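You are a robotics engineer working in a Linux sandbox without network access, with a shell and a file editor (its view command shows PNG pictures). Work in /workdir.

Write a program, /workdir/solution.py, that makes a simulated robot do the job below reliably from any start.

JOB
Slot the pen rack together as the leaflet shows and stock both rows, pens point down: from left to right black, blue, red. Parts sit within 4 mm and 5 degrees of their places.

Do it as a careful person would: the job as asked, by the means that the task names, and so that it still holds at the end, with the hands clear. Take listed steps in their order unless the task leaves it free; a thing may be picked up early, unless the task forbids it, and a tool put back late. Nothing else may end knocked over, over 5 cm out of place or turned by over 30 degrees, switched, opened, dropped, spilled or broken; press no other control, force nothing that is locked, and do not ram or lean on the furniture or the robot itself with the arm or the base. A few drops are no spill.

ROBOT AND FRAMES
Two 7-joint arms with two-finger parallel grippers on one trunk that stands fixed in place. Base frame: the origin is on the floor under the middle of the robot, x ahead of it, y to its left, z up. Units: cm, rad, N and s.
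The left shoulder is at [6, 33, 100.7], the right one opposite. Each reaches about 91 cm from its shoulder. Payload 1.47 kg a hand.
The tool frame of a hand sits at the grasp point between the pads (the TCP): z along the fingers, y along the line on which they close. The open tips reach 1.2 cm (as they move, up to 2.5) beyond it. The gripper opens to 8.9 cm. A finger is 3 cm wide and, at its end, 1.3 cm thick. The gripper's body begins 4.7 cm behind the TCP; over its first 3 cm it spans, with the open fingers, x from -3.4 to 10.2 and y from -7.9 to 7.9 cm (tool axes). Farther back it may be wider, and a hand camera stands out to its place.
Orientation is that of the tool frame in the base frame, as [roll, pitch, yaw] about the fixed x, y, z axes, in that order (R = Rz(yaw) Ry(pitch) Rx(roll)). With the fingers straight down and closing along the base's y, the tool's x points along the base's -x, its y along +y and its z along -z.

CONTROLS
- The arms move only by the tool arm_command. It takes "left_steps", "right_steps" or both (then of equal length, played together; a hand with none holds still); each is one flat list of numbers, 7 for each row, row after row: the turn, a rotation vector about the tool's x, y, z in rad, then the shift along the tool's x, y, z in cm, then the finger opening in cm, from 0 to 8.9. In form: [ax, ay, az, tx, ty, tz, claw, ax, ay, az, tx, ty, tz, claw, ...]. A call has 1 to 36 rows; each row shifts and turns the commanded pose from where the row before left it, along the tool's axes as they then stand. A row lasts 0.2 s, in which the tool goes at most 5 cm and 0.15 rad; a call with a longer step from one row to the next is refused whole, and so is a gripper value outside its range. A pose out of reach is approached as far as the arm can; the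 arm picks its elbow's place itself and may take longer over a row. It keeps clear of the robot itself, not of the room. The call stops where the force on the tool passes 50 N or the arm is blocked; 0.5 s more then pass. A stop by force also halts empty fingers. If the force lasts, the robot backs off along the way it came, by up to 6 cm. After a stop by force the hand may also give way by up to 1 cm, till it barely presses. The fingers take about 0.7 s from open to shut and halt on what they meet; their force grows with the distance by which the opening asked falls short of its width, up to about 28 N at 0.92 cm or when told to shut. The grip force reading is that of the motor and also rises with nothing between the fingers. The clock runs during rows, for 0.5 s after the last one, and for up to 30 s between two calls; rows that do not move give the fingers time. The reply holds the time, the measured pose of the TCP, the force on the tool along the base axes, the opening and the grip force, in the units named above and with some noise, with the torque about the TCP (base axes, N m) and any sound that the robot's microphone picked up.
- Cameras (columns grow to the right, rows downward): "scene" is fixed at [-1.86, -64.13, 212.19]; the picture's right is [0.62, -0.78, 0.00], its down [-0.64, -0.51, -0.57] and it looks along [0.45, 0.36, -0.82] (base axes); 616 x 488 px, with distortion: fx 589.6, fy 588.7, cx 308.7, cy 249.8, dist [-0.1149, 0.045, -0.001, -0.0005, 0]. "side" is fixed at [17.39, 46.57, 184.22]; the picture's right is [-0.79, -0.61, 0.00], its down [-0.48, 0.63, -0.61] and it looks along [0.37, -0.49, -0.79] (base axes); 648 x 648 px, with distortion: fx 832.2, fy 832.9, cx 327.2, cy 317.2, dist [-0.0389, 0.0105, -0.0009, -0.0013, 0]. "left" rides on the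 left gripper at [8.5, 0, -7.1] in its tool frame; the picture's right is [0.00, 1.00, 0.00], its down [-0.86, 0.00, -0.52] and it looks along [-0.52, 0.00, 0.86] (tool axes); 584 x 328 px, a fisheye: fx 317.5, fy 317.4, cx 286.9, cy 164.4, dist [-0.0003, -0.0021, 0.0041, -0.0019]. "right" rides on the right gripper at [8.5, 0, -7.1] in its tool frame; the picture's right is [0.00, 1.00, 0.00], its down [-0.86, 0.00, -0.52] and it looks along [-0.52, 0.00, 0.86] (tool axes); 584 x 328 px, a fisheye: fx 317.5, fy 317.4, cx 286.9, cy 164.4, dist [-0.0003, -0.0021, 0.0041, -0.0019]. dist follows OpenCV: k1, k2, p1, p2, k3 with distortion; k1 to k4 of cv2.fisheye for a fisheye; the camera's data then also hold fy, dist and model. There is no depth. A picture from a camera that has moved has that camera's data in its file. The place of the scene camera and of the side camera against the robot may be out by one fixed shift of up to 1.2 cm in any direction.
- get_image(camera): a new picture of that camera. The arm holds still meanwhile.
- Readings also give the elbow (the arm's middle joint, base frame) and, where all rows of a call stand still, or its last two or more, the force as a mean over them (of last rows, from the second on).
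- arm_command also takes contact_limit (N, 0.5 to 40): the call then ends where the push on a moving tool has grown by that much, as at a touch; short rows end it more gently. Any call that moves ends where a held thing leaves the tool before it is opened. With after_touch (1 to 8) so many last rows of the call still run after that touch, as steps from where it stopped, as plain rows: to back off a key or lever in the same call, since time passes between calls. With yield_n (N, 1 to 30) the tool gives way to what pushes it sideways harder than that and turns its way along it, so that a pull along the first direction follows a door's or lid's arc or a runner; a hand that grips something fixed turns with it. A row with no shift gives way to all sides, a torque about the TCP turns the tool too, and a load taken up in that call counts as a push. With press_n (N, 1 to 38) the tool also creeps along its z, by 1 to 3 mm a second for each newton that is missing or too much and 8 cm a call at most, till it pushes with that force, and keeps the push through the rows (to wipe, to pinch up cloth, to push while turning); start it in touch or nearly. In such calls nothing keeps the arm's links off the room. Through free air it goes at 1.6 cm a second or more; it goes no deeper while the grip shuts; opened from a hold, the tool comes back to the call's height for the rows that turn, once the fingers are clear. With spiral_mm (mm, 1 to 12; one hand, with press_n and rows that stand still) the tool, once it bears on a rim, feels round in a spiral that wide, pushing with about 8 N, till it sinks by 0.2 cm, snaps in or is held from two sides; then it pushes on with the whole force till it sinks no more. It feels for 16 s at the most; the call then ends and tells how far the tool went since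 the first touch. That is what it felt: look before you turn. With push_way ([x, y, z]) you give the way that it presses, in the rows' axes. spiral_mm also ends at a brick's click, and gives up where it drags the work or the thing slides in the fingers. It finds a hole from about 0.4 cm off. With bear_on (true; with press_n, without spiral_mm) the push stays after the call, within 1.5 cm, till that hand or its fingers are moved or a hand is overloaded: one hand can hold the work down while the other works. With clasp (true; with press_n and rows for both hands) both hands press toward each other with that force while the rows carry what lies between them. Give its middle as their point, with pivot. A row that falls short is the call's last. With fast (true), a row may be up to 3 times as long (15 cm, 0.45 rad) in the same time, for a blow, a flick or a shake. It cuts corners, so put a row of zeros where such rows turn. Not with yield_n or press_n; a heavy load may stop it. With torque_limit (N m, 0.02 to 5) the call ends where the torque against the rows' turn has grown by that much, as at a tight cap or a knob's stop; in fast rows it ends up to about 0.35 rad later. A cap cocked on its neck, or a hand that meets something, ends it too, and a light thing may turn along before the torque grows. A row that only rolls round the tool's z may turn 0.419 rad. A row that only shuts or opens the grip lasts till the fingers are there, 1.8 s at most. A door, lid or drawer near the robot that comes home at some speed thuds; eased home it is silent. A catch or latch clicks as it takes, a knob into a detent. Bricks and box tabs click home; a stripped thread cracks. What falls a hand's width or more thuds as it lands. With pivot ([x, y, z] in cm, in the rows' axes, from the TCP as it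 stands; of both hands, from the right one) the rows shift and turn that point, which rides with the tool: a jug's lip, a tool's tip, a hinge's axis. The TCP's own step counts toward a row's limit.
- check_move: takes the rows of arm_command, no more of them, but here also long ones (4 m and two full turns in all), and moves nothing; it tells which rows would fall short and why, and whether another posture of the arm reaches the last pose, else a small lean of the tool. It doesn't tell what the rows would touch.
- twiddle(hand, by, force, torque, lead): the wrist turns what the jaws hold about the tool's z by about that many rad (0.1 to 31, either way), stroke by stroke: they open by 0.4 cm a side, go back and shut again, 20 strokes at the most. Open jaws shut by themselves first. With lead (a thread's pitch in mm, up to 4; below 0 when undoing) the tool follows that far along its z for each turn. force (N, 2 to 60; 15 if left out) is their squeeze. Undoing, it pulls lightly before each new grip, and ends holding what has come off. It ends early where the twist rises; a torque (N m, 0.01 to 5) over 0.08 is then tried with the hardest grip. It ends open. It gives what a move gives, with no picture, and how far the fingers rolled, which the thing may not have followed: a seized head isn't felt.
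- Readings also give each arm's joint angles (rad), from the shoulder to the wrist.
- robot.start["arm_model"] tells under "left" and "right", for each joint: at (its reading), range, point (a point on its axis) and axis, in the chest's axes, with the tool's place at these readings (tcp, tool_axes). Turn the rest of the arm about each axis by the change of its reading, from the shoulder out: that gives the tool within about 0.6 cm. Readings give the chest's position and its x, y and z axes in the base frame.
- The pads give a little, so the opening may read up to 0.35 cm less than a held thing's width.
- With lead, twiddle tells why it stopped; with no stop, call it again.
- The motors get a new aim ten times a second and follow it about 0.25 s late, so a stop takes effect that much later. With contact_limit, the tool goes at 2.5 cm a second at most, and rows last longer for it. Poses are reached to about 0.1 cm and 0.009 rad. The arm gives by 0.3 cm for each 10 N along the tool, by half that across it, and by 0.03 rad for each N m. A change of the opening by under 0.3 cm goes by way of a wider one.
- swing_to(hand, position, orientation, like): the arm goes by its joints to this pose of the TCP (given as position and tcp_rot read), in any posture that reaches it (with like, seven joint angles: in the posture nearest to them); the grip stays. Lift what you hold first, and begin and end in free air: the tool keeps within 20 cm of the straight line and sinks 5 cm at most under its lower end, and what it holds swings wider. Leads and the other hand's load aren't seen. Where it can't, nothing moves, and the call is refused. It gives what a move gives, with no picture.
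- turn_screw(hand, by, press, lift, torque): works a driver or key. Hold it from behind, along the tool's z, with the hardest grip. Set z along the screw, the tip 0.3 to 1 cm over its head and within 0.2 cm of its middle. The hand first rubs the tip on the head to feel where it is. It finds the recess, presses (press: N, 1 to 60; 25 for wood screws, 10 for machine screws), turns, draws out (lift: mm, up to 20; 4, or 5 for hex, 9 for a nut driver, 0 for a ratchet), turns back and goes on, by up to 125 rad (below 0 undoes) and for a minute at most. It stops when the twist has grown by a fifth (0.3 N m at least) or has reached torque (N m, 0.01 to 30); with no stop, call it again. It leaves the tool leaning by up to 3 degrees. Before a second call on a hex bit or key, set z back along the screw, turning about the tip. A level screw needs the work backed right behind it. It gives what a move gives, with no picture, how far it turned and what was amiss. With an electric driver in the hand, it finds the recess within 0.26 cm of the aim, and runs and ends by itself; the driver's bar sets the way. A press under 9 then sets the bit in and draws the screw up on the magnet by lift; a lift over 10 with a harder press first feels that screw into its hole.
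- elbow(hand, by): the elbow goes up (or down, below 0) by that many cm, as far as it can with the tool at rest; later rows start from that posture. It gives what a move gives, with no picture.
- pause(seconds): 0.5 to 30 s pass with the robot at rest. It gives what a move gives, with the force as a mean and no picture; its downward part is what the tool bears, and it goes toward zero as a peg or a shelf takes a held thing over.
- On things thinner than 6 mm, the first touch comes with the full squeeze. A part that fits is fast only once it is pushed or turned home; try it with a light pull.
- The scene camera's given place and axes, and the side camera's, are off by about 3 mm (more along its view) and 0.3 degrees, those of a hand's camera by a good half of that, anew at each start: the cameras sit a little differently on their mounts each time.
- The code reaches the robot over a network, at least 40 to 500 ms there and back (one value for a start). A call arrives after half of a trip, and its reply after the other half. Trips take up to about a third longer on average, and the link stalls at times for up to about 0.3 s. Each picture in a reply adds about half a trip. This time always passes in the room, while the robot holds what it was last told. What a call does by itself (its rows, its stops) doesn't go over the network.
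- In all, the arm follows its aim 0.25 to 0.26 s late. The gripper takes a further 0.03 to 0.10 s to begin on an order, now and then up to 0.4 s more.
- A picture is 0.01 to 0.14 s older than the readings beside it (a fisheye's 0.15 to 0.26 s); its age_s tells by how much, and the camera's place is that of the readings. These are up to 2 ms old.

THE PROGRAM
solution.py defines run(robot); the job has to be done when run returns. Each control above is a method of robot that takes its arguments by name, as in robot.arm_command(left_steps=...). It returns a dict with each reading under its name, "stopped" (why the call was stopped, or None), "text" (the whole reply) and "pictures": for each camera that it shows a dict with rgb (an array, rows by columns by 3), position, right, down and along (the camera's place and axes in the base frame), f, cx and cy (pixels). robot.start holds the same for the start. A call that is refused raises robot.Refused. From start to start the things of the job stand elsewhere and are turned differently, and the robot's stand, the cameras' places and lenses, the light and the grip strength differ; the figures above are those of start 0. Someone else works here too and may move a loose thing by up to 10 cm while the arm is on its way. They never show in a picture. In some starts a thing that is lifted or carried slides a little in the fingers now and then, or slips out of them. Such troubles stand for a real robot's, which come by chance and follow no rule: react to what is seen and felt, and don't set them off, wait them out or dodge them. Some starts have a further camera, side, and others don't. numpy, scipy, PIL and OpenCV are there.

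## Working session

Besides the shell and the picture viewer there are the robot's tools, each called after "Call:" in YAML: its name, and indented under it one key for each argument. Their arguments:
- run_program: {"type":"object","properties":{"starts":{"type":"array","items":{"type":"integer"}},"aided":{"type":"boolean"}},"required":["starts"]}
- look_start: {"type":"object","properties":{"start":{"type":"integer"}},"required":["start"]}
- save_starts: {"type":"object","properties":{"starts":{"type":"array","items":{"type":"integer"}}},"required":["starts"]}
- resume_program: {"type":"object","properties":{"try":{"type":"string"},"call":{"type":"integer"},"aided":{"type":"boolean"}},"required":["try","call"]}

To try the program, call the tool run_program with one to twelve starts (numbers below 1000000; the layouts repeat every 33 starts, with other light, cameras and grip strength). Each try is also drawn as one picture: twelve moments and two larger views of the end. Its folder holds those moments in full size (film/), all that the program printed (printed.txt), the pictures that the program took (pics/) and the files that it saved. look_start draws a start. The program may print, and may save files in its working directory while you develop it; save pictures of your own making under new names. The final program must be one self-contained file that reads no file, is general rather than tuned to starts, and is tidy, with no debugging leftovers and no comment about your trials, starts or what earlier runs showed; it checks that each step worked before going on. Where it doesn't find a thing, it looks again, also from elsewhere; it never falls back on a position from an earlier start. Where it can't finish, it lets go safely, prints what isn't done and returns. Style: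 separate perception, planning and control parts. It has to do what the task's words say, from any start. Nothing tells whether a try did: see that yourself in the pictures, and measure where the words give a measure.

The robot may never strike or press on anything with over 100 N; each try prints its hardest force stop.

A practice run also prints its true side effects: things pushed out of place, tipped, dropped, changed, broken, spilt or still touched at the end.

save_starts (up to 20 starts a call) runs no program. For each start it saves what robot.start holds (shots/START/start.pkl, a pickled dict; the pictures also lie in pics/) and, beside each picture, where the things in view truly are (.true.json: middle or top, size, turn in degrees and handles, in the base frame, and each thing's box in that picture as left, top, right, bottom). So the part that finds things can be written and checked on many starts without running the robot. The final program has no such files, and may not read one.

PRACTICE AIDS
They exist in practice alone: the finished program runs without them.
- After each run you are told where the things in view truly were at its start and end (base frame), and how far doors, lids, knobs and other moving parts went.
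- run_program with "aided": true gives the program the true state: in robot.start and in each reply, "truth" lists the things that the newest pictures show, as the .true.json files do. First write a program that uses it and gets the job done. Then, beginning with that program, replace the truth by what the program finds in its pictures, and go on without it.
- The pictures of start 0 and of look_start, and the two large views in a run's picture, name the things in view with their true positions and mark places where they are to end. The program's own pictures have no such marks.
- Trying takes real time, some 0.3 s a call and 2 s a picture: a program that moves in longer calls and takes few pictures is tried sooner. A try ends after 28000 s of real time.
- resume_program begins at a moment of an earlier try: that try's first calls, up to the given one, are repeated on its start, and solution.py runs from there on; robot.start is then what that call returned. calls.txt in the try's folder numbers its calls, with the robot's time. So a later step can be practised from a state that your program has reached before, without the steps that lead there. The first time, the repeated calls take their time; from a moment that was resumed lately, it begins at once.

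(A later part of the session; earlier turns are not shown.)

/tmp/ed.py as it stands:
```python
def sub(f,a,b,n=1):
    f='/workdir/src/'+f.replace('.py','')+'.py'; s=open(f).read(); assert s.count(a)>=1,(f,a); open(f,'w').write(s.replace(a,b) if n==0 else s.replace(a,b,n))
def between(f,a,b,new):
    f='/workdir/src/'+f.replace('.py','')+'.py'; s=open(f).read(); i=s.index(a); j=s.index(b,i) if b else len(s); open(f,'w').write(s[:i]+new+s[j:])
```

```bash
cd /workdir && ls && ls runs | tail -15 && wc -l src/* && ls keep dev && cat /tmp/cfg.py; ls /tmp/ed.py
```

```text
cases
dev
keep
pics
runs
shots
solution.py
src
start0
v
032_start48
032_start54
032_start72
h25_start21
h25_start22
h25_start25
h25_start27
h25_start30
h25_start32
h25_start36
h25_start41
h25_start42
h25_start45
h25_start47
h25_start48
    26 src/00_head.py
   219 src/10_geometry.py
   246 src/20_shapes.py
   260 src/30_vision.py
   146 src/35_find.py
   183 src/36_strays.py
   379 src/38_scene.py
    98 src/40_body.py
   121 src/45_plan.py
   280 src/46_grasp.py
    95 src/47_order.py
   147 src/50_control.py
   195 src/55_arms.py
   250 src/57_handle.py
   111 src/60_job.py
  2756 total
dev:
armerr.py
audit.py
audit2.py
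build.py
c1.py
c2.py
cam.py
case.py
cases.py
collect.py
dims.py
dims2.py
drop.py
dry.py
dump_shear.py
e1.py
e2.py
e3.py
e_drop.py
e_drops.py
e_rescue.py
e_touch.py
endpics.py
endstate.py
f1.py
f2.py
g1.py
g2.py
g3.py
g4.py
g5.py
geometry0.py
harness.py
kin.py
lib0.py
load.py
m1.py
misfits.py
mont.py
p1.py
p2.py
pecks.py
penerr.py
penhist.py
pics.py
q1.py
q2.py
r1.py
r2.py
replay.py
rp.py
s1.py
s2.py
s3.py
shapes0.py
shear.py
shear2.py
shear_case.py
short.py
slides.py
smoke.py
study.py
study2.py
study3.py
study4.py
summ.py
t1.py
t2.py
t3.py
t4.py
tail.py
track.py
truthat.py
vision0.py
x1.py
x10.py
x2.py
x3.py
x4.py
x5.py
x6.py
x7.py
x8.py
x9.py

keep:
final_031.py
src_031
SALT=1; CHANCE=[1,1,1,1,1]
/tmp/ed.py
```

```bash
cd /workdir && cat dev/e_drops.py && cat dev/build.py && diff -r keep/src_031 src
```

```text
CPU_CAP=1100
def main_run(robot):
    import random,os
    J=Job(robot); S=J.scene; rnd=random.Random(int(abs(robot.start['left_position'][0])*1000+abs(robot.start['right_position'][1])*77777)+SALT)
    travel=Arms.travel; state={'dropped_at':-1}; fill=Job.fill
    def dropping(arms,hand,goal):
        n=len(S.carried_by(S.base)) if hand.load is not None else 0
        if hand.load is not None and n>state['dropped_at'] and gap_between(hand.aim,goal)[0]>8 and hand.load.grasp.regular:
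            state['dropped_at']=n
            if rnd.random()<CHANCE[n]:
                P=hand.through(arms.route(hand,goal),2.5); k=rnd.randrange(1,len(P)); w=hand.load.grasp.width
                hand.send(P[:k]); part=hand.let_go(); hand.opening=w+(0.8 if part.shape is not PLATE else 0.25); hand.send([P[k]]*4); hand.grip(0.0)
                note('DROP',part.name,part.colour,k,len(P),rpy(part.frame),'lowest',round(part.boxes.lowest,1))
                raise Trouble(f'DROP {part.name}')
        travel(arms,hand,goal)
    def filling(j,hand,seat,goal):
        fill(j,hand,seat,goal)
        if len(S.carried_by(S.base))>=len(CHANCE): raise EndOfLog('all done')
    Arms.travel=dropping; Job.fill=filling
    J.work()
"""build.py [exp.py] [--replay RUN CALL] [--out path] [--final]"""
import sys,glob,ast,re
a=sys.argv[1:]; src=''.join(open(f).read().rstrip('\n')+'\n\n\n' for f in sorted(glob.glob('/workdir/src/*.py')))
out='/workdir/solution.py'
if '--out' in a: i=a.index('--out'); out=a[i+1]; a=a[:i]+a[i+2:]
if '--final' in a:
    lines=src.split('\n'); drop=set()
    for n in ast.walk(ast.parse(src)):
        if isinstance(n,ast.Expr) and isinstance(n.value,ast.Call) and getattr(n.value.func,'id','')=='note': drop|=set(range(n.lineno-1,n.end_lineno))
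    src='\n'.join(l for i,l in enumerate(lines) if i not in drop).rstrip()+'\n'
    tree=ast.parse(src); assert 'note(' not in src
    words=re.findall(r'[A-Za-z_]\w*',re.sub(r'""".*?"""|#[^\n]*','',src,flags=re.S))
    import collections; count=collections.Counter(words)
    print('used once:',[w for w in {n.name for n in ast.walk(tree) if isinstance(n,(ast.FunctionDef,ast.ClassDef))}|{n.id for n in ast.walk(tree) if isinstance(n,ast.Name) and isinstance(n.ctx,ast.Store)}|{n.attr for n in ast.walk(tree) if isinstance(n,ast.Attribute) and isinstance(n.ctx,ast.Store)} if count[w]==1 and not w.startswith('_')])
    for f in ast.walk(tree):
        if isinstance(f,ast.FunctionDef):
            st={n.id for n in ast.walk(f) if isinstance(n,ast.Name) and isinstance(n.ctx,ast.Store)}|{x.arg for x in f.args.args}; ld={n.id for n in ast.walk(f) if isinstance(n,ast.Name) and isinstance(n.ctx,ast.Load)}
            if st-ld-{'_','self','cls'}: print('unused in',f.name,st-ld-{'_','self'})
    open(out,'w').write(src); print(len(src.split('\n')),'lines, longest',max(map(len,src.split('\n')))); sys.exit()
rep=()
if '--replay' in a: i=a.index('--replay'); rep=(f'/workdir/runs/{a[i+1]}/log.pkl',int(a[i+2])); a=a[:i]+a[i+3:]
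open(out,'w').write(src+''.join(open(f).read()+'\n' for f in a)+f'REPLAY={rep!r}\n'+open('/workdir/dev/tail.py').read())
diff -r keep/src_031/55_arms.py src/55_arms.py
111,112c111,112
<     def inspect(self, hand, things, count=1, known=(), with_mount=False, lowest=91.0):
<         """Pictures from the places where the hand's camera adds most to what the known views tell about the things."""
---
>     def inspect(self, hand, things, count=1, known=(), with_mount=False, lowest=91.0, unlike=()):
>         """Pictures from where the hand's camera adds most to what the known views tell about the things, away from some other views."""
115,116c115,117
<             options = plan_viewpoints(hand.body(), hand.camera, hand.aim, targets, [*known, *views], self.arms.obstacles(hand), with_mount, lowest)
<             for option in options[:12]:
---
>             obstacles = self.arms.obstacles(hand)
>             options = plan_viewpoints(hand.body(), hand.camera, hand.aim, targets, [*known, *views], obstacles, with_mount, lowest)
>             for option in [tool for tool in options if all(gap_between(tool @ CAMERA, view.pose)[0] > 8.0 for view in unlike)][:12]:
diff -r keep/src_031/57_handle.py src/57_handle.py
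145a146
> REPOSE = shift(0.05, -0.05) @ spin(unit(X + Y), 1.1)             # a pen that is left leaning into a corner of its hole tips least
184c185
<                 views += self.eyes.inspect(self.hand.other, [self.part] + rack, 1, views + self.seen_from * (not stay), lowest=82.0)
---
>                 views += self.eyes.inspect(self.hand.other, [self.part] + rack, 1, views, lowest=82.0, unlike=self.seen_from[-3:])
207c208,209
<         hand, home = self.hand, self.home
---
>         hand, seat = self.hand, self.scene.home(self.seat)
>         home = seat @ REPOSE @ inverse(seat) @ self.home if self.seat.shape is PEN else self.home
215c217
<         probes, pushes, sure = [0] * len(self.ends), 0, False
---
>         probes, pushes, sure, pen = [0] * len(self.ends), 0, False, self.seat.shape is PEN
218c220
<                 self.watch(stay=True, move=self.seat.shape is PEN or attempt % 7 == 6)      # a pen shows only to the free hand
---
>                 self.watch(stay=pen or attempt % 7 < 6, move=pen or attempt % 7 == 6)      # a pen shows only to the free hand
227c229
<                 if self.seat.shape is PEN and self.depths[0] > self.seat.entry - 0.75 * POCKET_DEPTH:
---
>                 if pen and self.depths[0] > self.seat.entry - 0.75 * POCKET_DEPTH:
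230c232
<                 sure = self.peck(depths, lead, probes[lead]) and self.seat.shape is PEN
---
>                 sure = self.peck(depths, lead, probes[lead]) and pen
```

```bash
cd /workdir && cp keep/final_031.py solution.py && cat src/00_head.py src/38_scene.py
```

```text
"""Assemble the slot-together pen rack and stock it with pens.

Lengths are in cm, forces in N and angles in degrees unless a name says otherwise.
Poses are 4 x 4 matrices in the robot's base frame.
"""

import contextlib
import functools
import itertools
import math

import cv2
import numpy as np
from scipy.ndimage import distance_transform_edt, gaussian_filter, maximum_filter
from scipy.sparse.csgraph import dijkstra
from scipy.spatial.transform import Rotation


class Trouble(Exception):
    """A step did not work; the message says what was seen or felt."""


class Blocked(Trouble):
    """An arm has no way to where it should go; nothing has moved."""


# ======================================================================
# Perception: what stands where
# ======================================================================

NAMES = {BASE: "base", HOLDER: "panel holder", PEN_BLOCK: "pen block", LEAFLET: "leaflet",
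         SIDE: "side panel", PLATE: "hole plate", HEADER: "header", PEN: "pen"}


def furniture(x=64.0, y=-6.0):
    """The table under a work place, and the room to either side in front of it, where shop furniture may stand."""
    return Boxes.spanning((x - 20, x + 70, y - 90, y + 110, TABLE_Z - 10, TABLE_Z - 0.5),
                          (-10, x - 13, y + 52, y + 120, 0, 101), (-10, x - 20, y - 120, y - 75, 0, 101))


class Thing:
    """A part or a stand: its pose, the stand that carries it and its place there, its seat, and the grasp that holds it.

    A part that is astray may lie or lean in any attitude.
    """

    def __init__(self, shape, frame, carrier=None, place=None, colour=None, astray=False):
        self.shape, self.frame, self.carrier, self.place, self.colour, self.astray = shape, frame, carrier, place, colour, astray
        self.name, self.seat, self.grasp = NAMES[shape], None, None

    @property
    def kind(self):
        return self.shape, self.colour

    @property
    def boxes(self):
        return self.shape.boxes.placed(self.frame)

    @property
    def middle(self):
        return apply(self.frame, self.shape.middle)

    @property
    def on_table(self):
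        """Whether the thing stands or lies level by itself."""
        return self.carrier is None and self.grasp is None and not self.astray

    @property
    def expected(self):
        """The pose that the thing should have by what holds it."""
        if self.on_table:
            return upright(self.frame, self.frame[2, 3] if self.shape is PLATE else TABLE_Z)
        return self.frame if self.carrier is None else self.carrier.frame @ self.place

    @property
    def doubt(self):
        """How far the thing may be from where it is expected, and in which axes."""
        if self.grasp is not None:
            return IN_HAND[self.shape] if self.grasp.regular else LOOSELY_HELD, self.frame @ self.grasp.tool @ self.grasp.pinch
        if self.astray:
            return ASTRAY, self.frame @ shift(*self.shape.middle)
        if self.seat is not None and self.shape is PEN:      # it leans into a corner of its hole
            return SEATED[PEN], self.expected @ shift(0, 0, 3.0) @ spin(Z, 45)
        return UNMOVED if self.carrier is None else (STORED if self.seat is None else SEATED)[self.shape], self.expected

    def lodge(self, stand, place, seat=None):
        self.carrier, self.place, self.seat, self.astray = stand, place, seat, False
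        self.frame = aligned(self.shape, self.frame, self.expected)

    def dislodge(self):
        self.carrier, self.place, self.seat, self.astray = None, None, None, True


class Scene:
    """Everything on the table as last seen, and the parts that have gone from where they were."""

    def __init__(self):
        self.things, self.gone, self.stands, self.furniture = [], [], {}, furniture()
        self.views = []                      # the latest pictures of the whole work place
        self.inland = None                   # plan map of the distance from the table's edge

    @property
    def base(self):
        return self.stands[BASE]

    def add(self, *arguments):
        self.things.append(Thing(*arguments))
        return self.things[-1]

    def strike_off(self, parts):
        self.things, self.gone = [thing for thing in self.things if thing not in parts], self.gone + parts

    def boxes(self, *without):
        return Boxes.joined(thing.boxes for thing in self.things if thing not in without)

    def obstacles(self, *without):
        """What an arm must keep clear of. A pen that leans in the rack gives way as far as upright."""
        return Boxes.joined([self.furniture] + [thing.shape.boxes.placed(thing.expected if thing.seat and thing.shape is PEN else thing.frame)
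                                                for thing in self.things if thing not in without])

    def leaning(self, *without):
        """The pens in the rack as they really lean."""
        return Boxes.joined(part.boxes for part in self.carried_by(self.base) if part.shape is PEN and part not in without)

    def risk_at(self, points):
        """How bad it would be to drop a thing from these points."""
        return 4 + np.maximum(points[:, 2] - TABLE_Z, 0) + 2 * np.maximum(12 - look_up(self.inland, points), 0)

    def loose(self, shape=None, colour=None):
        """The parts of a kind, or of all kinds, that are not in the rack."""
        return [thing for thing in self.things if thing.seat is None and (thing.kind == (shape, colour) if shape else thing.shape in SPINS)]

    def missing(self, shape, colour=None):
        """How many parts of a kind are not accounted for."""
        return sum(seat.kind == (shape, colour) for seat in SEATS) - sum(thing.kind == (shape, colour) for thing in self.things)

    def carried_by(self, stand):
        return [thing for thing in self.things if thing.carrier is stand]

    def group(self, stand):
        """A stand with what it carries; pens in the rack have too much play to tell where that is."""
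        back, things = inverse(stand.frame), [stand] + self.carried_by(stand)
        riders = [thing for thing in things if thing.seat and thing.shape is PEN]
        return Group([(thing.shape, back @ thing.frame) for thing in things if thing not in riders],
                     Boxes.joined(rider.boxes for rider in riders).placed(back))

    def home(self, seat):
        return self.base.frame @ seat.frame

    def part_in(self, seat):
        return next((thing for thing in self.things if thing.seat is seat), None)

    def open_seats(self):
        """The empty seats of the first step that is not done."""
        empty = ([seat for seat in step if self.part_in(seat) is None] for step in STEPS)
        return next((seats for seats in empty if seats), [])

    def bears(self, part):
        """Whether another part in the rack rests on this one."""
        return any(part.seat in other.seat.guides for other in self.carried_by(self.base))

    @property
    def top_plate(self):
        return next(filter(None, map(self.part_in, reversed(PLATE_SEATS))), None)

    def shear_at(self, frame):
        """How far the side panels lean to the left, in rad, under the top plate at a pose."""
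        return (inverse(self.base.frame) @ frame)[1, 3] / self.top_plate.seat.sway[1]

    @property
    def shear(self):
        return 0.0 if self.top_plate is None else self.shear_at(self.top_plate.frame)

    @property
    def crooked(self):
        """Whether the rack leans so far that its header is out of place."""
        return self.part_in(HEADER_SEAT) is not None and abs(self.shear) * FORK_FLOOR > 0.33

    def swayed(self, part, shear):
        """The pose that a part should have in the rack as that leans."""
        return self.home(part.seat) @ as_frame(shear * part.seat.sway) @ inverse(part.seat.frame) @ part.place

    def mouths(self, seat):
        """Where the openings for a part's ends now are."""
        points = apply(moved(seat.frame, seat.entry * Z), seat.ends)
        return np.array([apply(self.part_in(guide).frame @ inverse(guide.frame) if guide else self.base.frame, point)
                         for guide, point in zip(seat.guides, points)])

    def vacancies(self, shape, colour):
        """Free places for a kind of part, each as a stand, the place in it, and the seat if it is one."""
        places = [(self.base, seat.frame, seat) for seat in SEATS if seat.kind == (shape, colour)]
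        places += [(self.stands[PEN_BLOCK], hole, None) for hole in BLOCK_HOLES if shape is PEN]
        places += [(self.stands[HOLDER], slot @ spin(Z, yaw), None) for slot in HOLDER_SLOTS for yaw in SLOT_TURNS.get(shape, ())]
        return [(stand, place, seat) for stand, place, seat in places
                if all(gap_between(place, part.place)[0] > 1.0 for part in self.carried_by(stand))]

    def bare_places(self):
        """Poses at which a plate could lie on the bare table."""
        bare, grid = plan_maps(self.views, "table", TABLE_Z, self.boxes())[1] > 0.3, plan_grid(TABLE_Z + SHEET / 2)
        points = np.array(list(itertools.product(np.arange(-4, 4.1, 1.0), np.arange(-11, 11.1, 1.0), [0])))
        places = np.array([shift(*at) @ spin(Z, yaw) for at in grid[::5, ::5].reshape(-1, 3) for yaw in range(-80, 81, 20)])
        cells = cells_of(points @ places[:, :3, :3].transpose(0, 2, 1) + places[:, None, :3, 3])[..., :2]
        inside = ((cells >= 0) & (cells < bare.shape)).all((1, 2))
        places = places[inside][bare[cells[inside, :, 0], cells[inside, :, 1]].all(1)]
        return places[self.boxes().gaps(places, PLATE.boxes.halves[0]) > 2.0]

    # -------------------------------------------------- finding things

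    def survey(self, views):
        """Bring the stands up to date from pictures from above; if no part is held, strike off the loose ones that don't show."""
        held = any(thing.grasp for thing in self.things)
        self.strike_off([thing for thing in self.things if thing.astray and not held])
        self.follow_shear(views)
        for shape, room in ((BASE, Boxes()), (HOLDER, HOLDER_ROOM), (PEN_BLOCK, BLOCK_ROOM)):
            if shape not in self.stands:
                self.find_stand(shape, room, views)
            elif self.measure(self.stands[shape], views) is False:
                self.follow_stand(self.stands[shape], views)
        if not held:
            self.strike_off([part for part in self.loose() if self.measure(part, views) is False])
            self.map_table(views)

    def find_stand(self, shape, room, views):
        fit = find_stand(shape, shape, room, views, self.boxes())
        if fit is not None and not self.stands:           # the first find also shows how the cameras sit
            fit = Fit(shape, *fit_mounts([shape], [fit.frame], views, STANDING, [Boxes()]), views, STANDING, reaches=(2,))
        note('stand', NAMES[shape], fit and (rpy(fit.frame), fit.hits, fit.count, round(fit.support, 2)))
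        if fit is None or fit.support < SEEN:
            raise Trouble(f"the {NAMES[shape]} is not to be seen")
        if not self.stands:
            self.furniture = furniture(*fit.frame[:2, 3])
        self.stands[shape] = self.add(shape, fit.frame)

    def follow_stand(self, stand, views):
        """Find a stand that seems to have been moved. It may only be covered, so it stays if it shows nowhere else."""
        fit = find_stand(stand.shape, self.group(stand), Boxes(), views, self.boxes(stand, *self.carried_by(stand)))
        note('follow', stand.name, fit and (rpy(fit.frame), fit.hits, fit.count, round(fit.support, 2)))
        if fit is not None and fit.support > SEEN:
            self.relocate(stand, fit.frame)

    def map_table(self, views):
        """Find the leaflet, and the table top in front of it."""
        leaflet = next((thing for thing in self.things if thing.shape is LEAFLET), None)
        frame = find_leaflet(views, self.boxes(leaflet))
        if frame is None and leaflet is None:
            raise Trouble("the leaflet is not to be seen")
        leaflet = leaflet or self.add(LEAFLET, frame)
        leaflet.frame = leaflet.frame if frame is None else frame
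        covered = Boxes.spanning((-0.5, 60, -23, 23, -1, 1)).placed(leaflet.frame).holds(plan_grid(TABLE_Z).reshape(-1, 3))
        table = table_map(views, self.boxes())
        self.views, self.inland = views, CELL * distance_transform_edt(table) * ~covered.reshape(table.shape)

    def find_plates(self, views):
        for fit in find_plates(views, self.boxes()) if self.missing(PLATE) else ():
            note('plate', rpy(fit.frame), fit.hits, fit.count, round(fit.support, 2))
            if fit.support > CLEARLY_SEEN and self.missing(PLATE):
                self.add(PLATE, fit.frame)

    def take_stock(self, stand, views):
        """Find anew what stands in the panel holder or in the pen block."""
        self.things = [thing for thing in self.things if thing.carrier is not stand]
        (self.find_panels if stand.shape is HOLDER else self.find_pens)(stand, views)

    def find_panels(self, holder, views):
        for shape, place, fit in sorted(find_panels(holder.frame, views, self.boxes()), key=lambda entry: -entry[2].evidence):
            note('slot', NAMES[shape], rpy(fit.frame), fit.hits, fit.count, round(fit.support, 2))
            if fit.support > SEEN and self.missing(shape):
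                facing = spin(Z, 180 * (shape is HEADER and print_faces_front(fit.frame, views, self.boxes()) < 0))
                self.add(shape, fit.frame @ facing, holder, place @ facing)

    def find_pens(self, block, views):
        pens = [self.add(PEN, block.frame @ hole, block, hole) for hole in BLOCK_HOLES]
        for pen in pens:
            fit = search_fit(PEN, pen.frame, views, STORED[PEN], self.boxes(pen), enough=0.5)
            pen.frame, pen.colour = fit.frame, pen_colour(fit.frame, views, self.boxes(pen))
            note('pen', pen.colour, rpy(fit.frame), fit.hits, fit.count, round(fit.support, 2))
            if pen.colour is None and fit.support < SEEN:
                self.things.remove(pen)

    def last_known(self, shape, colour):
        """Where a missing part was last known to be; one that has never been seen is taken to belong over the base."""
        return next((thing.frame for thing in reversed(self.gone) if thing.kind == (shape, colour)), moved(self.base.frame, 10 * Z))

    def seek(self, shape, colour, views, suspects):
        """The likeliest pose of a missing part, as a stray that is not entered yet, and its support."""
        hints = [stand.frame @ place for stand, place, _ in self.vacancies(shape, colour)] + [part.frame for part in suspects]
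        fit = find_stray(shape, colour, views, self.things, self.inland > 0, self.last_known(shape, colour), hints)
        note('seek', NAMES[shape], colour, len(views), fit and (rpy(fit.frame), fit.hits, fit.count, round(fit.support, 2)))
        return (None, 0.0) if fit is None else (Thing(shape, fit.frame, colour=colour, astray=True), fit.support)

    def enter(self, part, views):
        """Add a part that has been found; it is astray unless it sits in a stand or is a plate that lies level."""
        part.frame = facing_up(part, views, self.boxes())
        for stand, place, seat in self.vacancies(*part.kind):
            if sits(part.shape, part.frame, stand.frame @ place, 6 if seat else 10):
                part.lodge(stand, place, seat)
        for level in (upright(part.frame, TABLE_Z + height + SHEET / 2) for height in (0.0, REST_HEIGHT) if part.shape is PLATE):
            if (gap_between(part.frame, level) < (0.15, 1.2)).all():
                part.frame, part.astray = level, False
        self.things.append(part)
        note('FOUND', part.name, part.colour, rpy(part.frame), 'astray', part.astray, part.carrier and part.carrier.name, part.seat and part.seat.name)

    # -------------------------------------------------- measuring known things

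    def relocate(self, thing, frame):
        """Give a thing a new pose; what it carries goes along."""
        change = frame @ inverse(thing.frame)
        for other in [thing] + self.carried_by(thing):
            other.frame = squared(change @ other.frame)

    def measure(self, thing, views, slack=0.0):
        """Bring the pose of a thing up to date; returns whether it shows there, or None if the views cannot tell."""
        fit = self.fit_standing(thing, views) if thing.on_table else self.fit_part(thing, views, slack)
        note('measure', thing.name, rpy(fit.frame), 'd', tw(inverse(thing.frame) @ fit.frame), fit.hits, fit.count, round(fit.support, 2))
        if fit.support >= (CLEARLY_SEEN if thing.on_table and thing.shape is PLATE else SEEN):
            self.relocate(thing, fit.frame)
            return True
        telling = fit.count > (20 if thing.shape is PEN else 50) and (thing.seat is None or fit.support < HARDLY_SEEN)
        return False if telling else None

    def calibrate(self, views):
        """Find how the cameras sit on their mounts, from the white things on the table."""
        things, errors = [self.base] + self.loose(PLATE), {view.camera: view.camera.error for view in views}
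        frames = fit_mounts([thing.shape for thing in things], [thing.expected for thing in things], views, STANDING,
                            [self.boxes(thing) for thing in things])
        support = Fit(BASE, frames[0], views, UNMOVED, self.boxes(self.base), reaches=(2,)).support
        note('calib', rpy(frames[0]), round(support, 2), *[tw(camera.error) for camera in errors])
        if support < CLEARLY_SEEN:
            for camera, error in errors.items():
                camera.error = error
            raise Trouble("the base is not where it was")
        for thing, frame in zip(things, frames):
            self.relocate(thing, frame)

    def confirm(self, thing, views, needed=True):
        """Measure a thing; if it is not there, that is trouble."""
        if self.measure(thing, views) not in (True, needed or None):
            raise Trouble(f"the {thing.name} is not where it was")

    def confirm_loose(self, part, views):
        """Make sure of a part that is to be taken, and of the stand that it is in."""
        if part.carrier is not None:
            self.confirm(part.carrier, views, needed=False)
        self.confirm(part, views)
        colour = part.colour and pen_colour(part.frame, views, self.boxes(part))
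        if colour not in (part.colour, None):
            part.colour = colour
            raise Trouble(f"the pen is {colour} after all")

    def follow_shear(self, views):
        """If the top plate has jumped to one side, either the base has slid or the side panels have tipped with all that they carry."""
        if self.top_plate is None:
            return
        plate, base = self.top_plate, self.base
        fit = best_of(Fit(PLATE, plate.expected, views, SEATED[PLATE], self.boxes(plate), start=shear * plate.seat.sway)
                      for shear in (0.0, TIPPED, -TIPPED))
        shear, jump = self.shear_at(fit.frame), (inverse(base.frame) @ (fit.frame - plate.frame))[1, 3]
        if fit.support > SEEN and abs(jump) > 0.22:
            stayed, slid = (Fit(BASE, base.frame @ shift(0, far), views, UNMOVED / 2, self.boxes(base), reaches=(2,)) for far in (0, jump))
            note('JUMP', round(jump, 2), round(shear, 3), stayed.hits, stayed.count, slid.hits, slid.count)
            if slid.evidence > stayed.evidence:
                return self.relocate(base, slid.frame)
            for part in self.carried_by(base):
                part.frame = self.swayed(part, shear)

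    def measure_rack(self, views):
        """The base, and then the parts in it whose lean may have changed; returns False if the base does not show."""
        self.follow_shear(views)
        if self.measure(self.base, views) is False:
            return False
        for part in filter(None, map(self.part_in, PLATE_SEATS + SIDE_SEATS)):
            self.measure(part, views)
        return True

    def is_home(self, part, views):
        """Whether a part sits in its seat, for all that the views tell."""
        home = self.measure(part, views, UNSEATED) is not False and sits(part.shape, part.frame, self.home(part.seat))
        note('HOME', part.seat.name, home, *misfit(part.shape, part.frame, self.home(part.seat)))
        return home

    def fit_standing(self, thing, views):
        """A thing on the table is first sought together with what it carries."""
        group, others = self.group(thing), self.boxes(thing, *self.carried_by(thing))
        whole = Fit(group, thing.expected, views, UNMOVED, others)
        if whole.support < (0.8 if thing.shape is PLATE else 0.6):
            wider = search_fit(group, thing.expected, views, STANDING, others)
            whole = wider if wider.evidence > whole.evidence + 12 + 0.04 * whole.count else whole
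        if len(group.members) > 1:
            carried = Boxes.joined(part.boxes for part in self.carried_by(thing)).placed(whole.frame @ inverse(thing.frame))
            alone = Fit(thing.shape, upright(whole.frame), views, UNMOVED / 2, Boxes.joined([others, carried]), reaches=(3, 2))
            whole.frame = alone.frame if alone.support > 0.6 and alone.count > 60 else whole.frame
        return whole

    def fit_part(self, part, views, slack):
        """A part in a hand, in a stand or astray."""
        guess, (spread, axes) = part.expected, part.doubt
        if part.seat is not None and self.top_plate not in (None, part):
            guess, spread = self.swayed(part, self.shear), spread * (LINKED if part.shape is SIDE else 1)
        first = np.clip(as_twist(inverse(axes) @ part.frame @ inverse(guess) @ axes), -2 * spread, 2 * spread)
        others, enough = self.boxes(part), 0.55 if part.shape is PEN else 0.75
        views = [view for view in views if view.blind_to is not part]
        fit = search_fit(part.shape, guess, views, spread + slack, others, axes, enough, first)
        return fit if part.grasp is None or fit.support > enough else fit_slid(fit, part.shape, guess, views, spread, others, axes)
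```

```bash
cd /workdir && cat src/57_handle.py src/60_job.py
```

```text
# ======================================================================
# Control: taking, passing and putting down
# ======================================================================

class Handling:
    """Grips parts and lets go of them."""

    def __init__(self, eyes):
        self.eyes, self.arms, self.scene = eyes, eyes.arms, eyes.scene

    def reach_for(self, transfer, known=()):
        """Bring the open fingers before a part, looking on the way; returns how far off they stand."""
        hand, part = transfer.hand, transfer.part
        views = [*known, *self.eyes.inspect(hand, [part], 1 if part.on_table or part.carrier else 2, known)]
        self.scene.confirm_loose(part, views)
        hand.grip(transfer.grasp.opening)
        far = RISE[part.shape] + 1.5 * (part.shape is SIDE and part.carrier is not None)
        self.arms.travel(hand, moved(transfer.tool, far * transfer.approach))
        self.scene.confirm_loose(part, views + [hand.look()])
        return far

    def close_on(self, transfer, far):
        """Feel the way in and shut the fingers; if they don't get the part, they go back out."""
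        hand, grasp, goal, approach = transfer.hand, transfer.grasp, transfer.tool, transfer.approach
        fine = grasp.opening - grasp.width < 0.8
        hand.settle(moved(goal, (0.8 if fine else far) * approach), rounds=3 if fine else 1)
        touched = hand.feel(moved(goal, 0.5 * approach), step=0.45) if grasp.deeper and not fine else False
        touched = touched or hand.feel(moved(goal, -grasp.deeper * approach), step=0.1 if fine or grasp.deeper else 0.45)
        note('at', tw(inverse(goal) @ hand.tool), touched)
        inside = (hand.tool - goal)[:3, 3] @ approach < (0.25 if fine or grasp.deeper else 0.5)
        if inside and touched and grasp.deeper:           # the tips reach further as they close
            hand.go(moved(hand.aim, (0.15 + max(0.0, fingertip(grasp.width) - fingertip(grasp.opening))) * approach), step=0.2)
        if inside:
            hand.grip(0.0)
            note('gripped', hand.gap, hand.force, tw(inverse(goal) @ hand.tool))
            if abs(hand.gap - grasp.width) <= 0.3:
                return
            hand.grip(grasp.opening)
        hand.feel(moved(goal, far * approach), limit=8.0, step=0.3)
        raise Trouble(f"the fingers {'did not close on' if inside else 'met something on the way to'} the {transfer.part.name}")

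    def grip(self, transfer, known=()):
        """Get a part between the fingers; a grasp that fails is less likely to be chosen again."""
        note('pick', transfer.part.name, transfer.hand.name, round(transfer.rating, 2), rpy(transfer.grasp.tool), transfer.grasp.width, transfer.grasp.regular, transfer.lift)
        try:
            self.close_on(transfer, self.reach_for(transfer, known))
        except Trouble:
            transfer.hand.failures.append(transfer.tool)
            raise

    def pick(self, transfer):
        """Take a part from where it stands or lies."""
        hand, part, astray = transfer.hand, transfer.part, transfer.part.astray
        self.arms.park(hand.other)
        if abs(hand.joints[2]) > 0.6:
            self.arms.park(hand)
        self.grip(transfer)
        lifted = moved(hand.aim, RISE[part.shape] * transfer.approach if transfer.lift is None else transfer.lift)
        hand.take_hold(part, transfer.grasp, transfer.frame)
        if astray and hand.feel(lifted, limit=10.0, step=0.3):
            hand.failures.append(hand.tool)
            self.release(hand)
            raise Trouble(f"the {part.name} does not come free")
        hand.go(lifted, self.arms.above(hand, lifted), step=0.8)
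        if part.shape is not PEN:
            self.scene.measure(part, [hand.look()])

    def release(self, hand):
        """Open the fingers and take them back the way they came."""
        grasp, part = hand.load.grasp, hand.let_go()
        way = part.frame[:3, :3] @ grasp.approach
        hand.grip(grasp.opening)
        hand.go(moved(hand.aim, 0.8 * way), step=0.2)
        hand.go(moved(hand.aim, (2.0 if part.shape is PLATE else 4.0) * way), step=1.0)

    def hand_over(self, giver, goals, drop):
        """Pass the held part to the other hand, with a view to its goals."""
        taker, part, old = giver.other, giver.load, giver.load.grasp
        self.arms.park(taker)
        tool, transfer = plan_handover(giver, goals, drop, self.scene.obstacles(part), self.scene.risk_at)
        note('HANDOVER', part.name, giver.name, rpy(tool))
        self.arms.travel(giver, tool)
        giver.berth = taker.berth = 0.3
        try:
            self.grip(transfer, [giver.look()])
            way, frame = part.frame[:3, :3] @ old.approach, transfer.frame
            taker.take_hold(giver.let_go(), transfer.grasp, frame)
            taker.errand = giver.errand
            giver.grip(old.opening)
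            giver.go(moved(giver.aim, 0.8 * way), step=0.2)
            giver.go(moved(giver.aim, (RISE[part.shape] - 0.8) * way), step=0.8)
            self.arms.park(giver)
        finally:
            giver.berth = taker.berth = BERTH
        if part.shape is not PEN:
            self.scene.measure(part, [taker.look()])

    def lay_down(self, hand, goal):
        """Put the held plate level on the table."""
        plate = hand.load
        self.arms.travel(hand, self.arms.above(hand, hand.tool_for(moved(goal, RISE[PLATE] * Z))))
        self.scene.confirm(plate, [hand.look()])
        hand.feel(hand.tool_for(moved(goal, 0.7 * Z)), step=0.45)
        hand.feel(hand.tool_for(moved(goal, -0.3 * Z)), step=0.12)
        note('laid', rpy(plate.frame))
        if plate.frame[2, 3] - goal[2, 3] > 0.4:
            raise Trouble("the plate met something on its way to the table")
        plate.frame = upright(plate.frame, TABLE_Z + SHEET / 2)
        self.release(hand)
        plate.astray = False
        self.scene.confirm(plate, [hand.look()], needed=False)

    def square_up(self):
        """Push the header's edge with a fingertip till the leaning rack stands straight."""
        home, side = self.scene.home(HEADER_SEAT), np.sign(self.scene.shear)
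        hand, tool = plan_nudge(self.arms.hands, home, side, self.scene.obstacles(self.scene.part_in(HEADER_SEAT)))
        beside, near, goal = (moved(tool, far * side * home[:3, 1]) for far in (RISE[HEADER], 1.2, 0.08))
        note('SQUARE', hand.name, self.scene.shear, rpy(tool))
        for each in (hand.other, hand):
            self.arms.park(each)
        hand.grip(0.0)
        self.arms.travel(hand, beside)
        hand.settle(near, rounds=3)
        hand.feel(goal, limit=2.0, step=0.1)
        hand.go(beside, step=0.5)

    def set_aside(self, hand):
        """Lower whatever a hand holds till it touches the table, and let go of it."""
        self.arms.park(hand.other)
        tool = plan_rest(hand, self.scene.bare_places(), self.scene.obstacles(hand.load))
        self.arms.travel(hand, moved(tool, 3.0 * Z))
        hand.feel(moved(tool, -1.0 * Z), step=0.2)
        self.release(hand)


# ======================================================================
# Control: putting a part in
# ======================================================================

# Where to try in turn against an opening as seen, in cm along the base's x and y; a pen has more play than a flat part.
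PROBES = [(0, 0), (0, 0), (0, 0.05), (0, -0.05), (0.06, 0), (0, 0.1), (0, -0.1), (-0.06, 0), (0, 0.15), (0, -0.15),
          (0.12, 0.04), (-0.12, -0.04), (0, 0.2), (0, -0.2)]
PEN_PROBES = [(0, 0), (0, 0), (0.18, 0), (-0.18, 0), (0, 0.18), (0, -0.18), (0.2, 0.2), (-0.2, -0.2), (0.2, -0.2), (-0.2, 0.2),
              (0.36, 0), (-0.36, 0), (0, 0.36), (0, -0.36)]
PUSHES, PEN_PUSHES = (3.0, 5.0, 8.0, 12.0), (2.5, 2.5, 4.0)      # the forces with which to push home in turn
REPOSE = shift(0.05, -0.05) @ spin(unit(X + Y), 1.1)             # a pen that is left leaning into a corner of its hole tips least
POISED, CAUGHT, ENGAGED = -0.27, 0.35, 0.6   # depths of an end that is just over its opening, just in it and safely in it


class Insertion:
    """One hand lowers its part from over a seat into it while the other looks on.

    The ends go in one after the other, the nearer one first, which tilts the wrist toward the shoulder.
    """

    def __init__(self, eyes, hand, seat):
        self.eyes, self.scene, self.hand, self.part, self.seat, self.seen_from = eyes, eyes.scene, hand, hand.load, seat, []
        self.place = aligned(seat.shape, seat.frame, inverse(self.scene.base.frame) @ self.part.frame)
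        self.order = np.argsort(np.linalg.norm(self.scene.mouths(seat) - hand.shoulder, axis=1))
        self.ends = apply(inverse(self.place) @ seat.frame, seat.ends)[self.order]
        self.probes, self.pushes = (PEN_PROBES, PEN_PUSHES) if seat.shape is PEN else (PROBES, PUSHES)

    @property
    def home(self):
        return self.scene.base.frame @ self.place

    @property
    def mouths(self):
        return self.scene.mouths(self.seat)[self.order]

    @property
    def depths(self):
        """How far each end is in its opening."""
        return (self.mouths - apply(self.part.frame, self.ends))[:, 2]

    def watch(self, stay, move, needed=False):
        """Measure the part and the rack with both cameras; the free one looks from where it is, from a new place, or both.

        If they don't show, it tries from elsewhere.
        """
        rack = [self.scene.part_in(guide) for guide in self.seat.guides if guide] or [self.scene.base]
        for stay, move in ((stay, move), (False, True), (False, True)):
            views = [hand.look() for hand in [self.hand] + [self.hand.other] * stay]
            if move:
                views += self.eyes.inspect(self.hand.other, [self.part] + rack, 1, views, lowest=82.0, unlike=self.seen_from[-3:])
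                self.seen_from.append(views[-1])
            if self.scene.measure_rack(views) and self.scene.measure(self.part, views) in (True, needed or None):
                return
        raise Trouble(f"the {self.part.name} and the rack do not show as they should")

    def peck(self, depths, lead, probe):
        """Try to get the leading end into its opening; returns whether it went in untouched."""
        hand, seat, targets, order = self.hand, self.seat, self.mouths, np.arange(len(self.ends))
        inward = (0.4, -0.04)[lead] * (seat.shape is SIDE) * unit(targets[-1] - targets[0])      # short of the groove's end
        targets[lead:] += self.scene.base.frame[:3, :2] @ self.probes[probe] + inward
        start = np.where(order < lead, np.minimum(depths, ENGAGED), max(seat.entry - seat.clear, min(depths[lead], 0)) + POISED)
        start = start + (order > lead) * (POISED - ENGAGED)
        finish = np.where(order > lead, POISED, ENGAGED)
        above, inside = (hand.tool_for(line_up(self.home, self.ends, targets - np.outer(each, Z), lead)) for each in (start, finish))
        if probe:
            hand.trim(0.25)
        hand.settle(*[moved(hand.aim, 0.15 * Z)] * (probe > 0), above, rounds=1 if probe or lead else 3)
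        touched = hand.feel(inside, limit=2.0, step=0.25 if seat.shape is PEN else 0.07)
        note('peck', lead, probe, (apply(self.part.frame, self.ends) - self.mouths).dot(self.scene.base.frame[:3, :3]).ravel(), hand.force)
        return not touched

    def push_home(self, limit):
        hand, seat = self.hand, self.scene.home(self.seat)
        home = seat @ REPOSE @ inverse(seat) @ self.home if self.seat.shape is PEN else self.home
        if self.part.frame[2, 3] - home[2, 3] > 0.6:
            hand.feel(hand.tool_for(moved(home, 0.4 * Z)), limit=limit, step=0.3 if self.seat.shape is PEN else 0.15)
        hand.feel(hand.tool_for(moved(home, -0.4 * Z)), limit=limit, step=0.1)
        note('home', limit, tw(inverse(home) @ self.part.frame), hand.force)

    def lower(self):
        """Look before each move, unless a pen has just found its hole, and end when the part has been pushed home."""
        probes, pushes, sure, pen = [0] * len(self.ends), 0, False, self.seat.shape is PEN
        for attempt in range(30):
            if not sure:
                self.watch(stay=pen or attempt % 7 < 6, move=pen or attempt % 7 == 6)      # a pen shows only to the free hand
            depths, sure = self.depths, False
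            lead = int((depths < CAUGHT).argmax())
            note('depths', depths)
            if depths.min() > self.seat.entry - 0.3 and pushes:
                return
            if depths.min() >= CAUGHT and pushes < len(self.pushes):
                self.push_home(self.pushes[pushes])
                pushes += 1
                if pen and self.depths[0] > self.seat.entry - 0.75 * POCKET_DEPTH:
                    return                   # its point is in the pocket, and too little of it shows for another look
            elif depths.min() < CAUGHT and probes[lead] < len(self.probes):
                sure = self.peck(depths, lead, probes[lead]) and pen
                probes[lead] += 1
            else:
                break
        raise Trouble(f"the {self.seat.name} does not go in")

    def carry_out(self):
        """The way down is kept free while the other hand finds a place to look from."""
        hand = self.hand
        hand.reserved = hand.boxes(0.5).swept((self.home - self.part.frame)[2, 3] * Z).grown(0.5)
        try:
            self.watch(stay=False, move=True, needed=True)
            hover = hand.tool_for(moved(self.home, self.seat.hover * Z))
            hand.go(moved(hover, max(0.0, hand.aim[2, 3] - hover[2, 3]) * Z), hover, step=1.0)
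            self.lower()
        finally:
            hand.reserved = Boxes()


# ======================================================================
# The job
# ======================================================================

PATIENCE = 7                                 # setbacks in a row, with no further part in place, before giving up
MOST_PASSES = 4                              # of a part between the hands in one go
MOST_NUDGES = 4                              # to set a leaning rack straight


class Job:
    def __init__(self, robot):
        self.scene = Scene()
        self.arms = Arms(robot, self.scene)
        self.eyes, self.planner = Eyes(self.arms), Planner(self.scene, self.arms.hands)
        self.handling = Handling(self.eyes)
        self.setbacks = self.most_seated = self.nudges = 0

    def fetch(self):
        transfer, seat = self.planner.next_transfer()
        transfer.hand.errand = seat
        self.handling.pick(transfer)

    def deliver(self, regrasp=False):
        """Take the held part to where it should go; it changes hands till one has a grasp that will do."""
        for passes in range(MOST_PASSES + 1):
            hand = self.arms.loaded
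            part, seat = hand.load, hand.errand
            goals, costs, drop = self.planner.destination(part, seat)
            suitable = part.grasp.regular and (passes or not regrasp)
            goal = self.planner.goal_for(hand, goals, costs, drop) if suitable else None
            if goal is not None:
                self.arms.park(hand.other)
                return self.handling.lay_down(hand, goal) if seat is None else self.fill(hand, seat, goal)
            if passes < MOST_PASSES:
                self.handling.hand_over(hand, goals, drop)
        raise Trouble(f"no hand gets a good grasp of the {part.name}")

    def fill(self, hand, seat, goal):
        """Put the held part into its seat, let go, and see that it sits."""
        part, tool = hand.load, hand.tool_for(goal)
        try:
            self.arms.travel(hand, self.arms.above(hand, moved(tool, seat.hover * Z)))
            Insertion(self.eyes, hand, seat).carry_out()
        except Trouble:
            hand.failures += [tool] * (hand.load is not None)
            raise
        self.handling.release(hand)
        part.lodge(self.scene.base, seat.frame, seat)
        note('SEATED', seat.name)
        self.check([part], [each.look() for each in self.arms.hands])
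        seated = len(self.scene.carried_by(self.scene.base))
        if seated > self.most_seated:
            self.most_seated, self.setbacks, hand.failures, hand.other.failures = seated, 0, [], []

    def check(self, parts, views):
        """See that the rack stands straight and that some parts sit in it."""
        self.scene.measure_rack(views)
        while self.scene.crooked and self.nudges < MOST_NUDGES:
            self.nudges += 1
            self.handling.square_up()
            views = self.eyes.look_around(self.arms.hands, [self.scene.top_plate, *parts])
            self.scene.measure_rack(views)
            note('SQUARED', self.scene.shear)
        for seat in self.eyes.verify(parts, views):
            raise Trouble(f"the {seat.name} does not sit in its place")

    def build(self):
        """Go on from the present state to the end, and look the rack over from both sides."""
        if self.arms.loaded is not None:
            self.deliver(regrasp=self.setbacks in (3, 5))
        while self.scene.open_seats():
            self.fetch()
            self.deliver()
        parts = self.scene.carried_by(self.scene.base)
        note('AUDIT')
        self.check(parts, self.eyes.look_around(self.arms.hands, parts))

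    def finish(self):
        """Let go of whatever is held, take the hands away, and tell what isn't done."""
        for hand in sorted(self.arms.hands, key=lambda hand: hand.load is None):
            with contextlib.suppress(Trouble, ValueError):
                self.arms.withdraw(hand)
                if hand.load is not None:
                    self.handling.set_aside(hand)
                self.arms.park(hand)
        parts = {seat: self.scene.part_in(seat) for seat in SEATS}
        undone = [seat.name for seat, part in parts.items() if part is None or not sits(seat.shape, part.frame, self.scene.home(seat))]
        print(f"Not in place: {', '.join(undone)}." if undone else "The rack is put together and stocked.")
        if self.scene.crooked:
            print("The rack leans to one side.")

    def work(self):
        for hand in self.arms.hands:
            with contextlib.suppress(Trouble):
                self.arms.wake(hand)
        while self.setbacks < PATIENCE:
            try:
                for hand in self.arms.hands:
                    self.arms.withdraw(hand)
                self.eyes.survey(thorough=self.setbacks > 1)
                self.build()
                break
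            except (Trouble, ValueError) as trouble:      # the latter is a fit or a plan that breaks down
                note('TROUBLE', trouble)
                print(f"Trouble: {trouble}.")
                self.setbacks += 1
        self.finish()


def run(robot):
    Job(robot).work()
```

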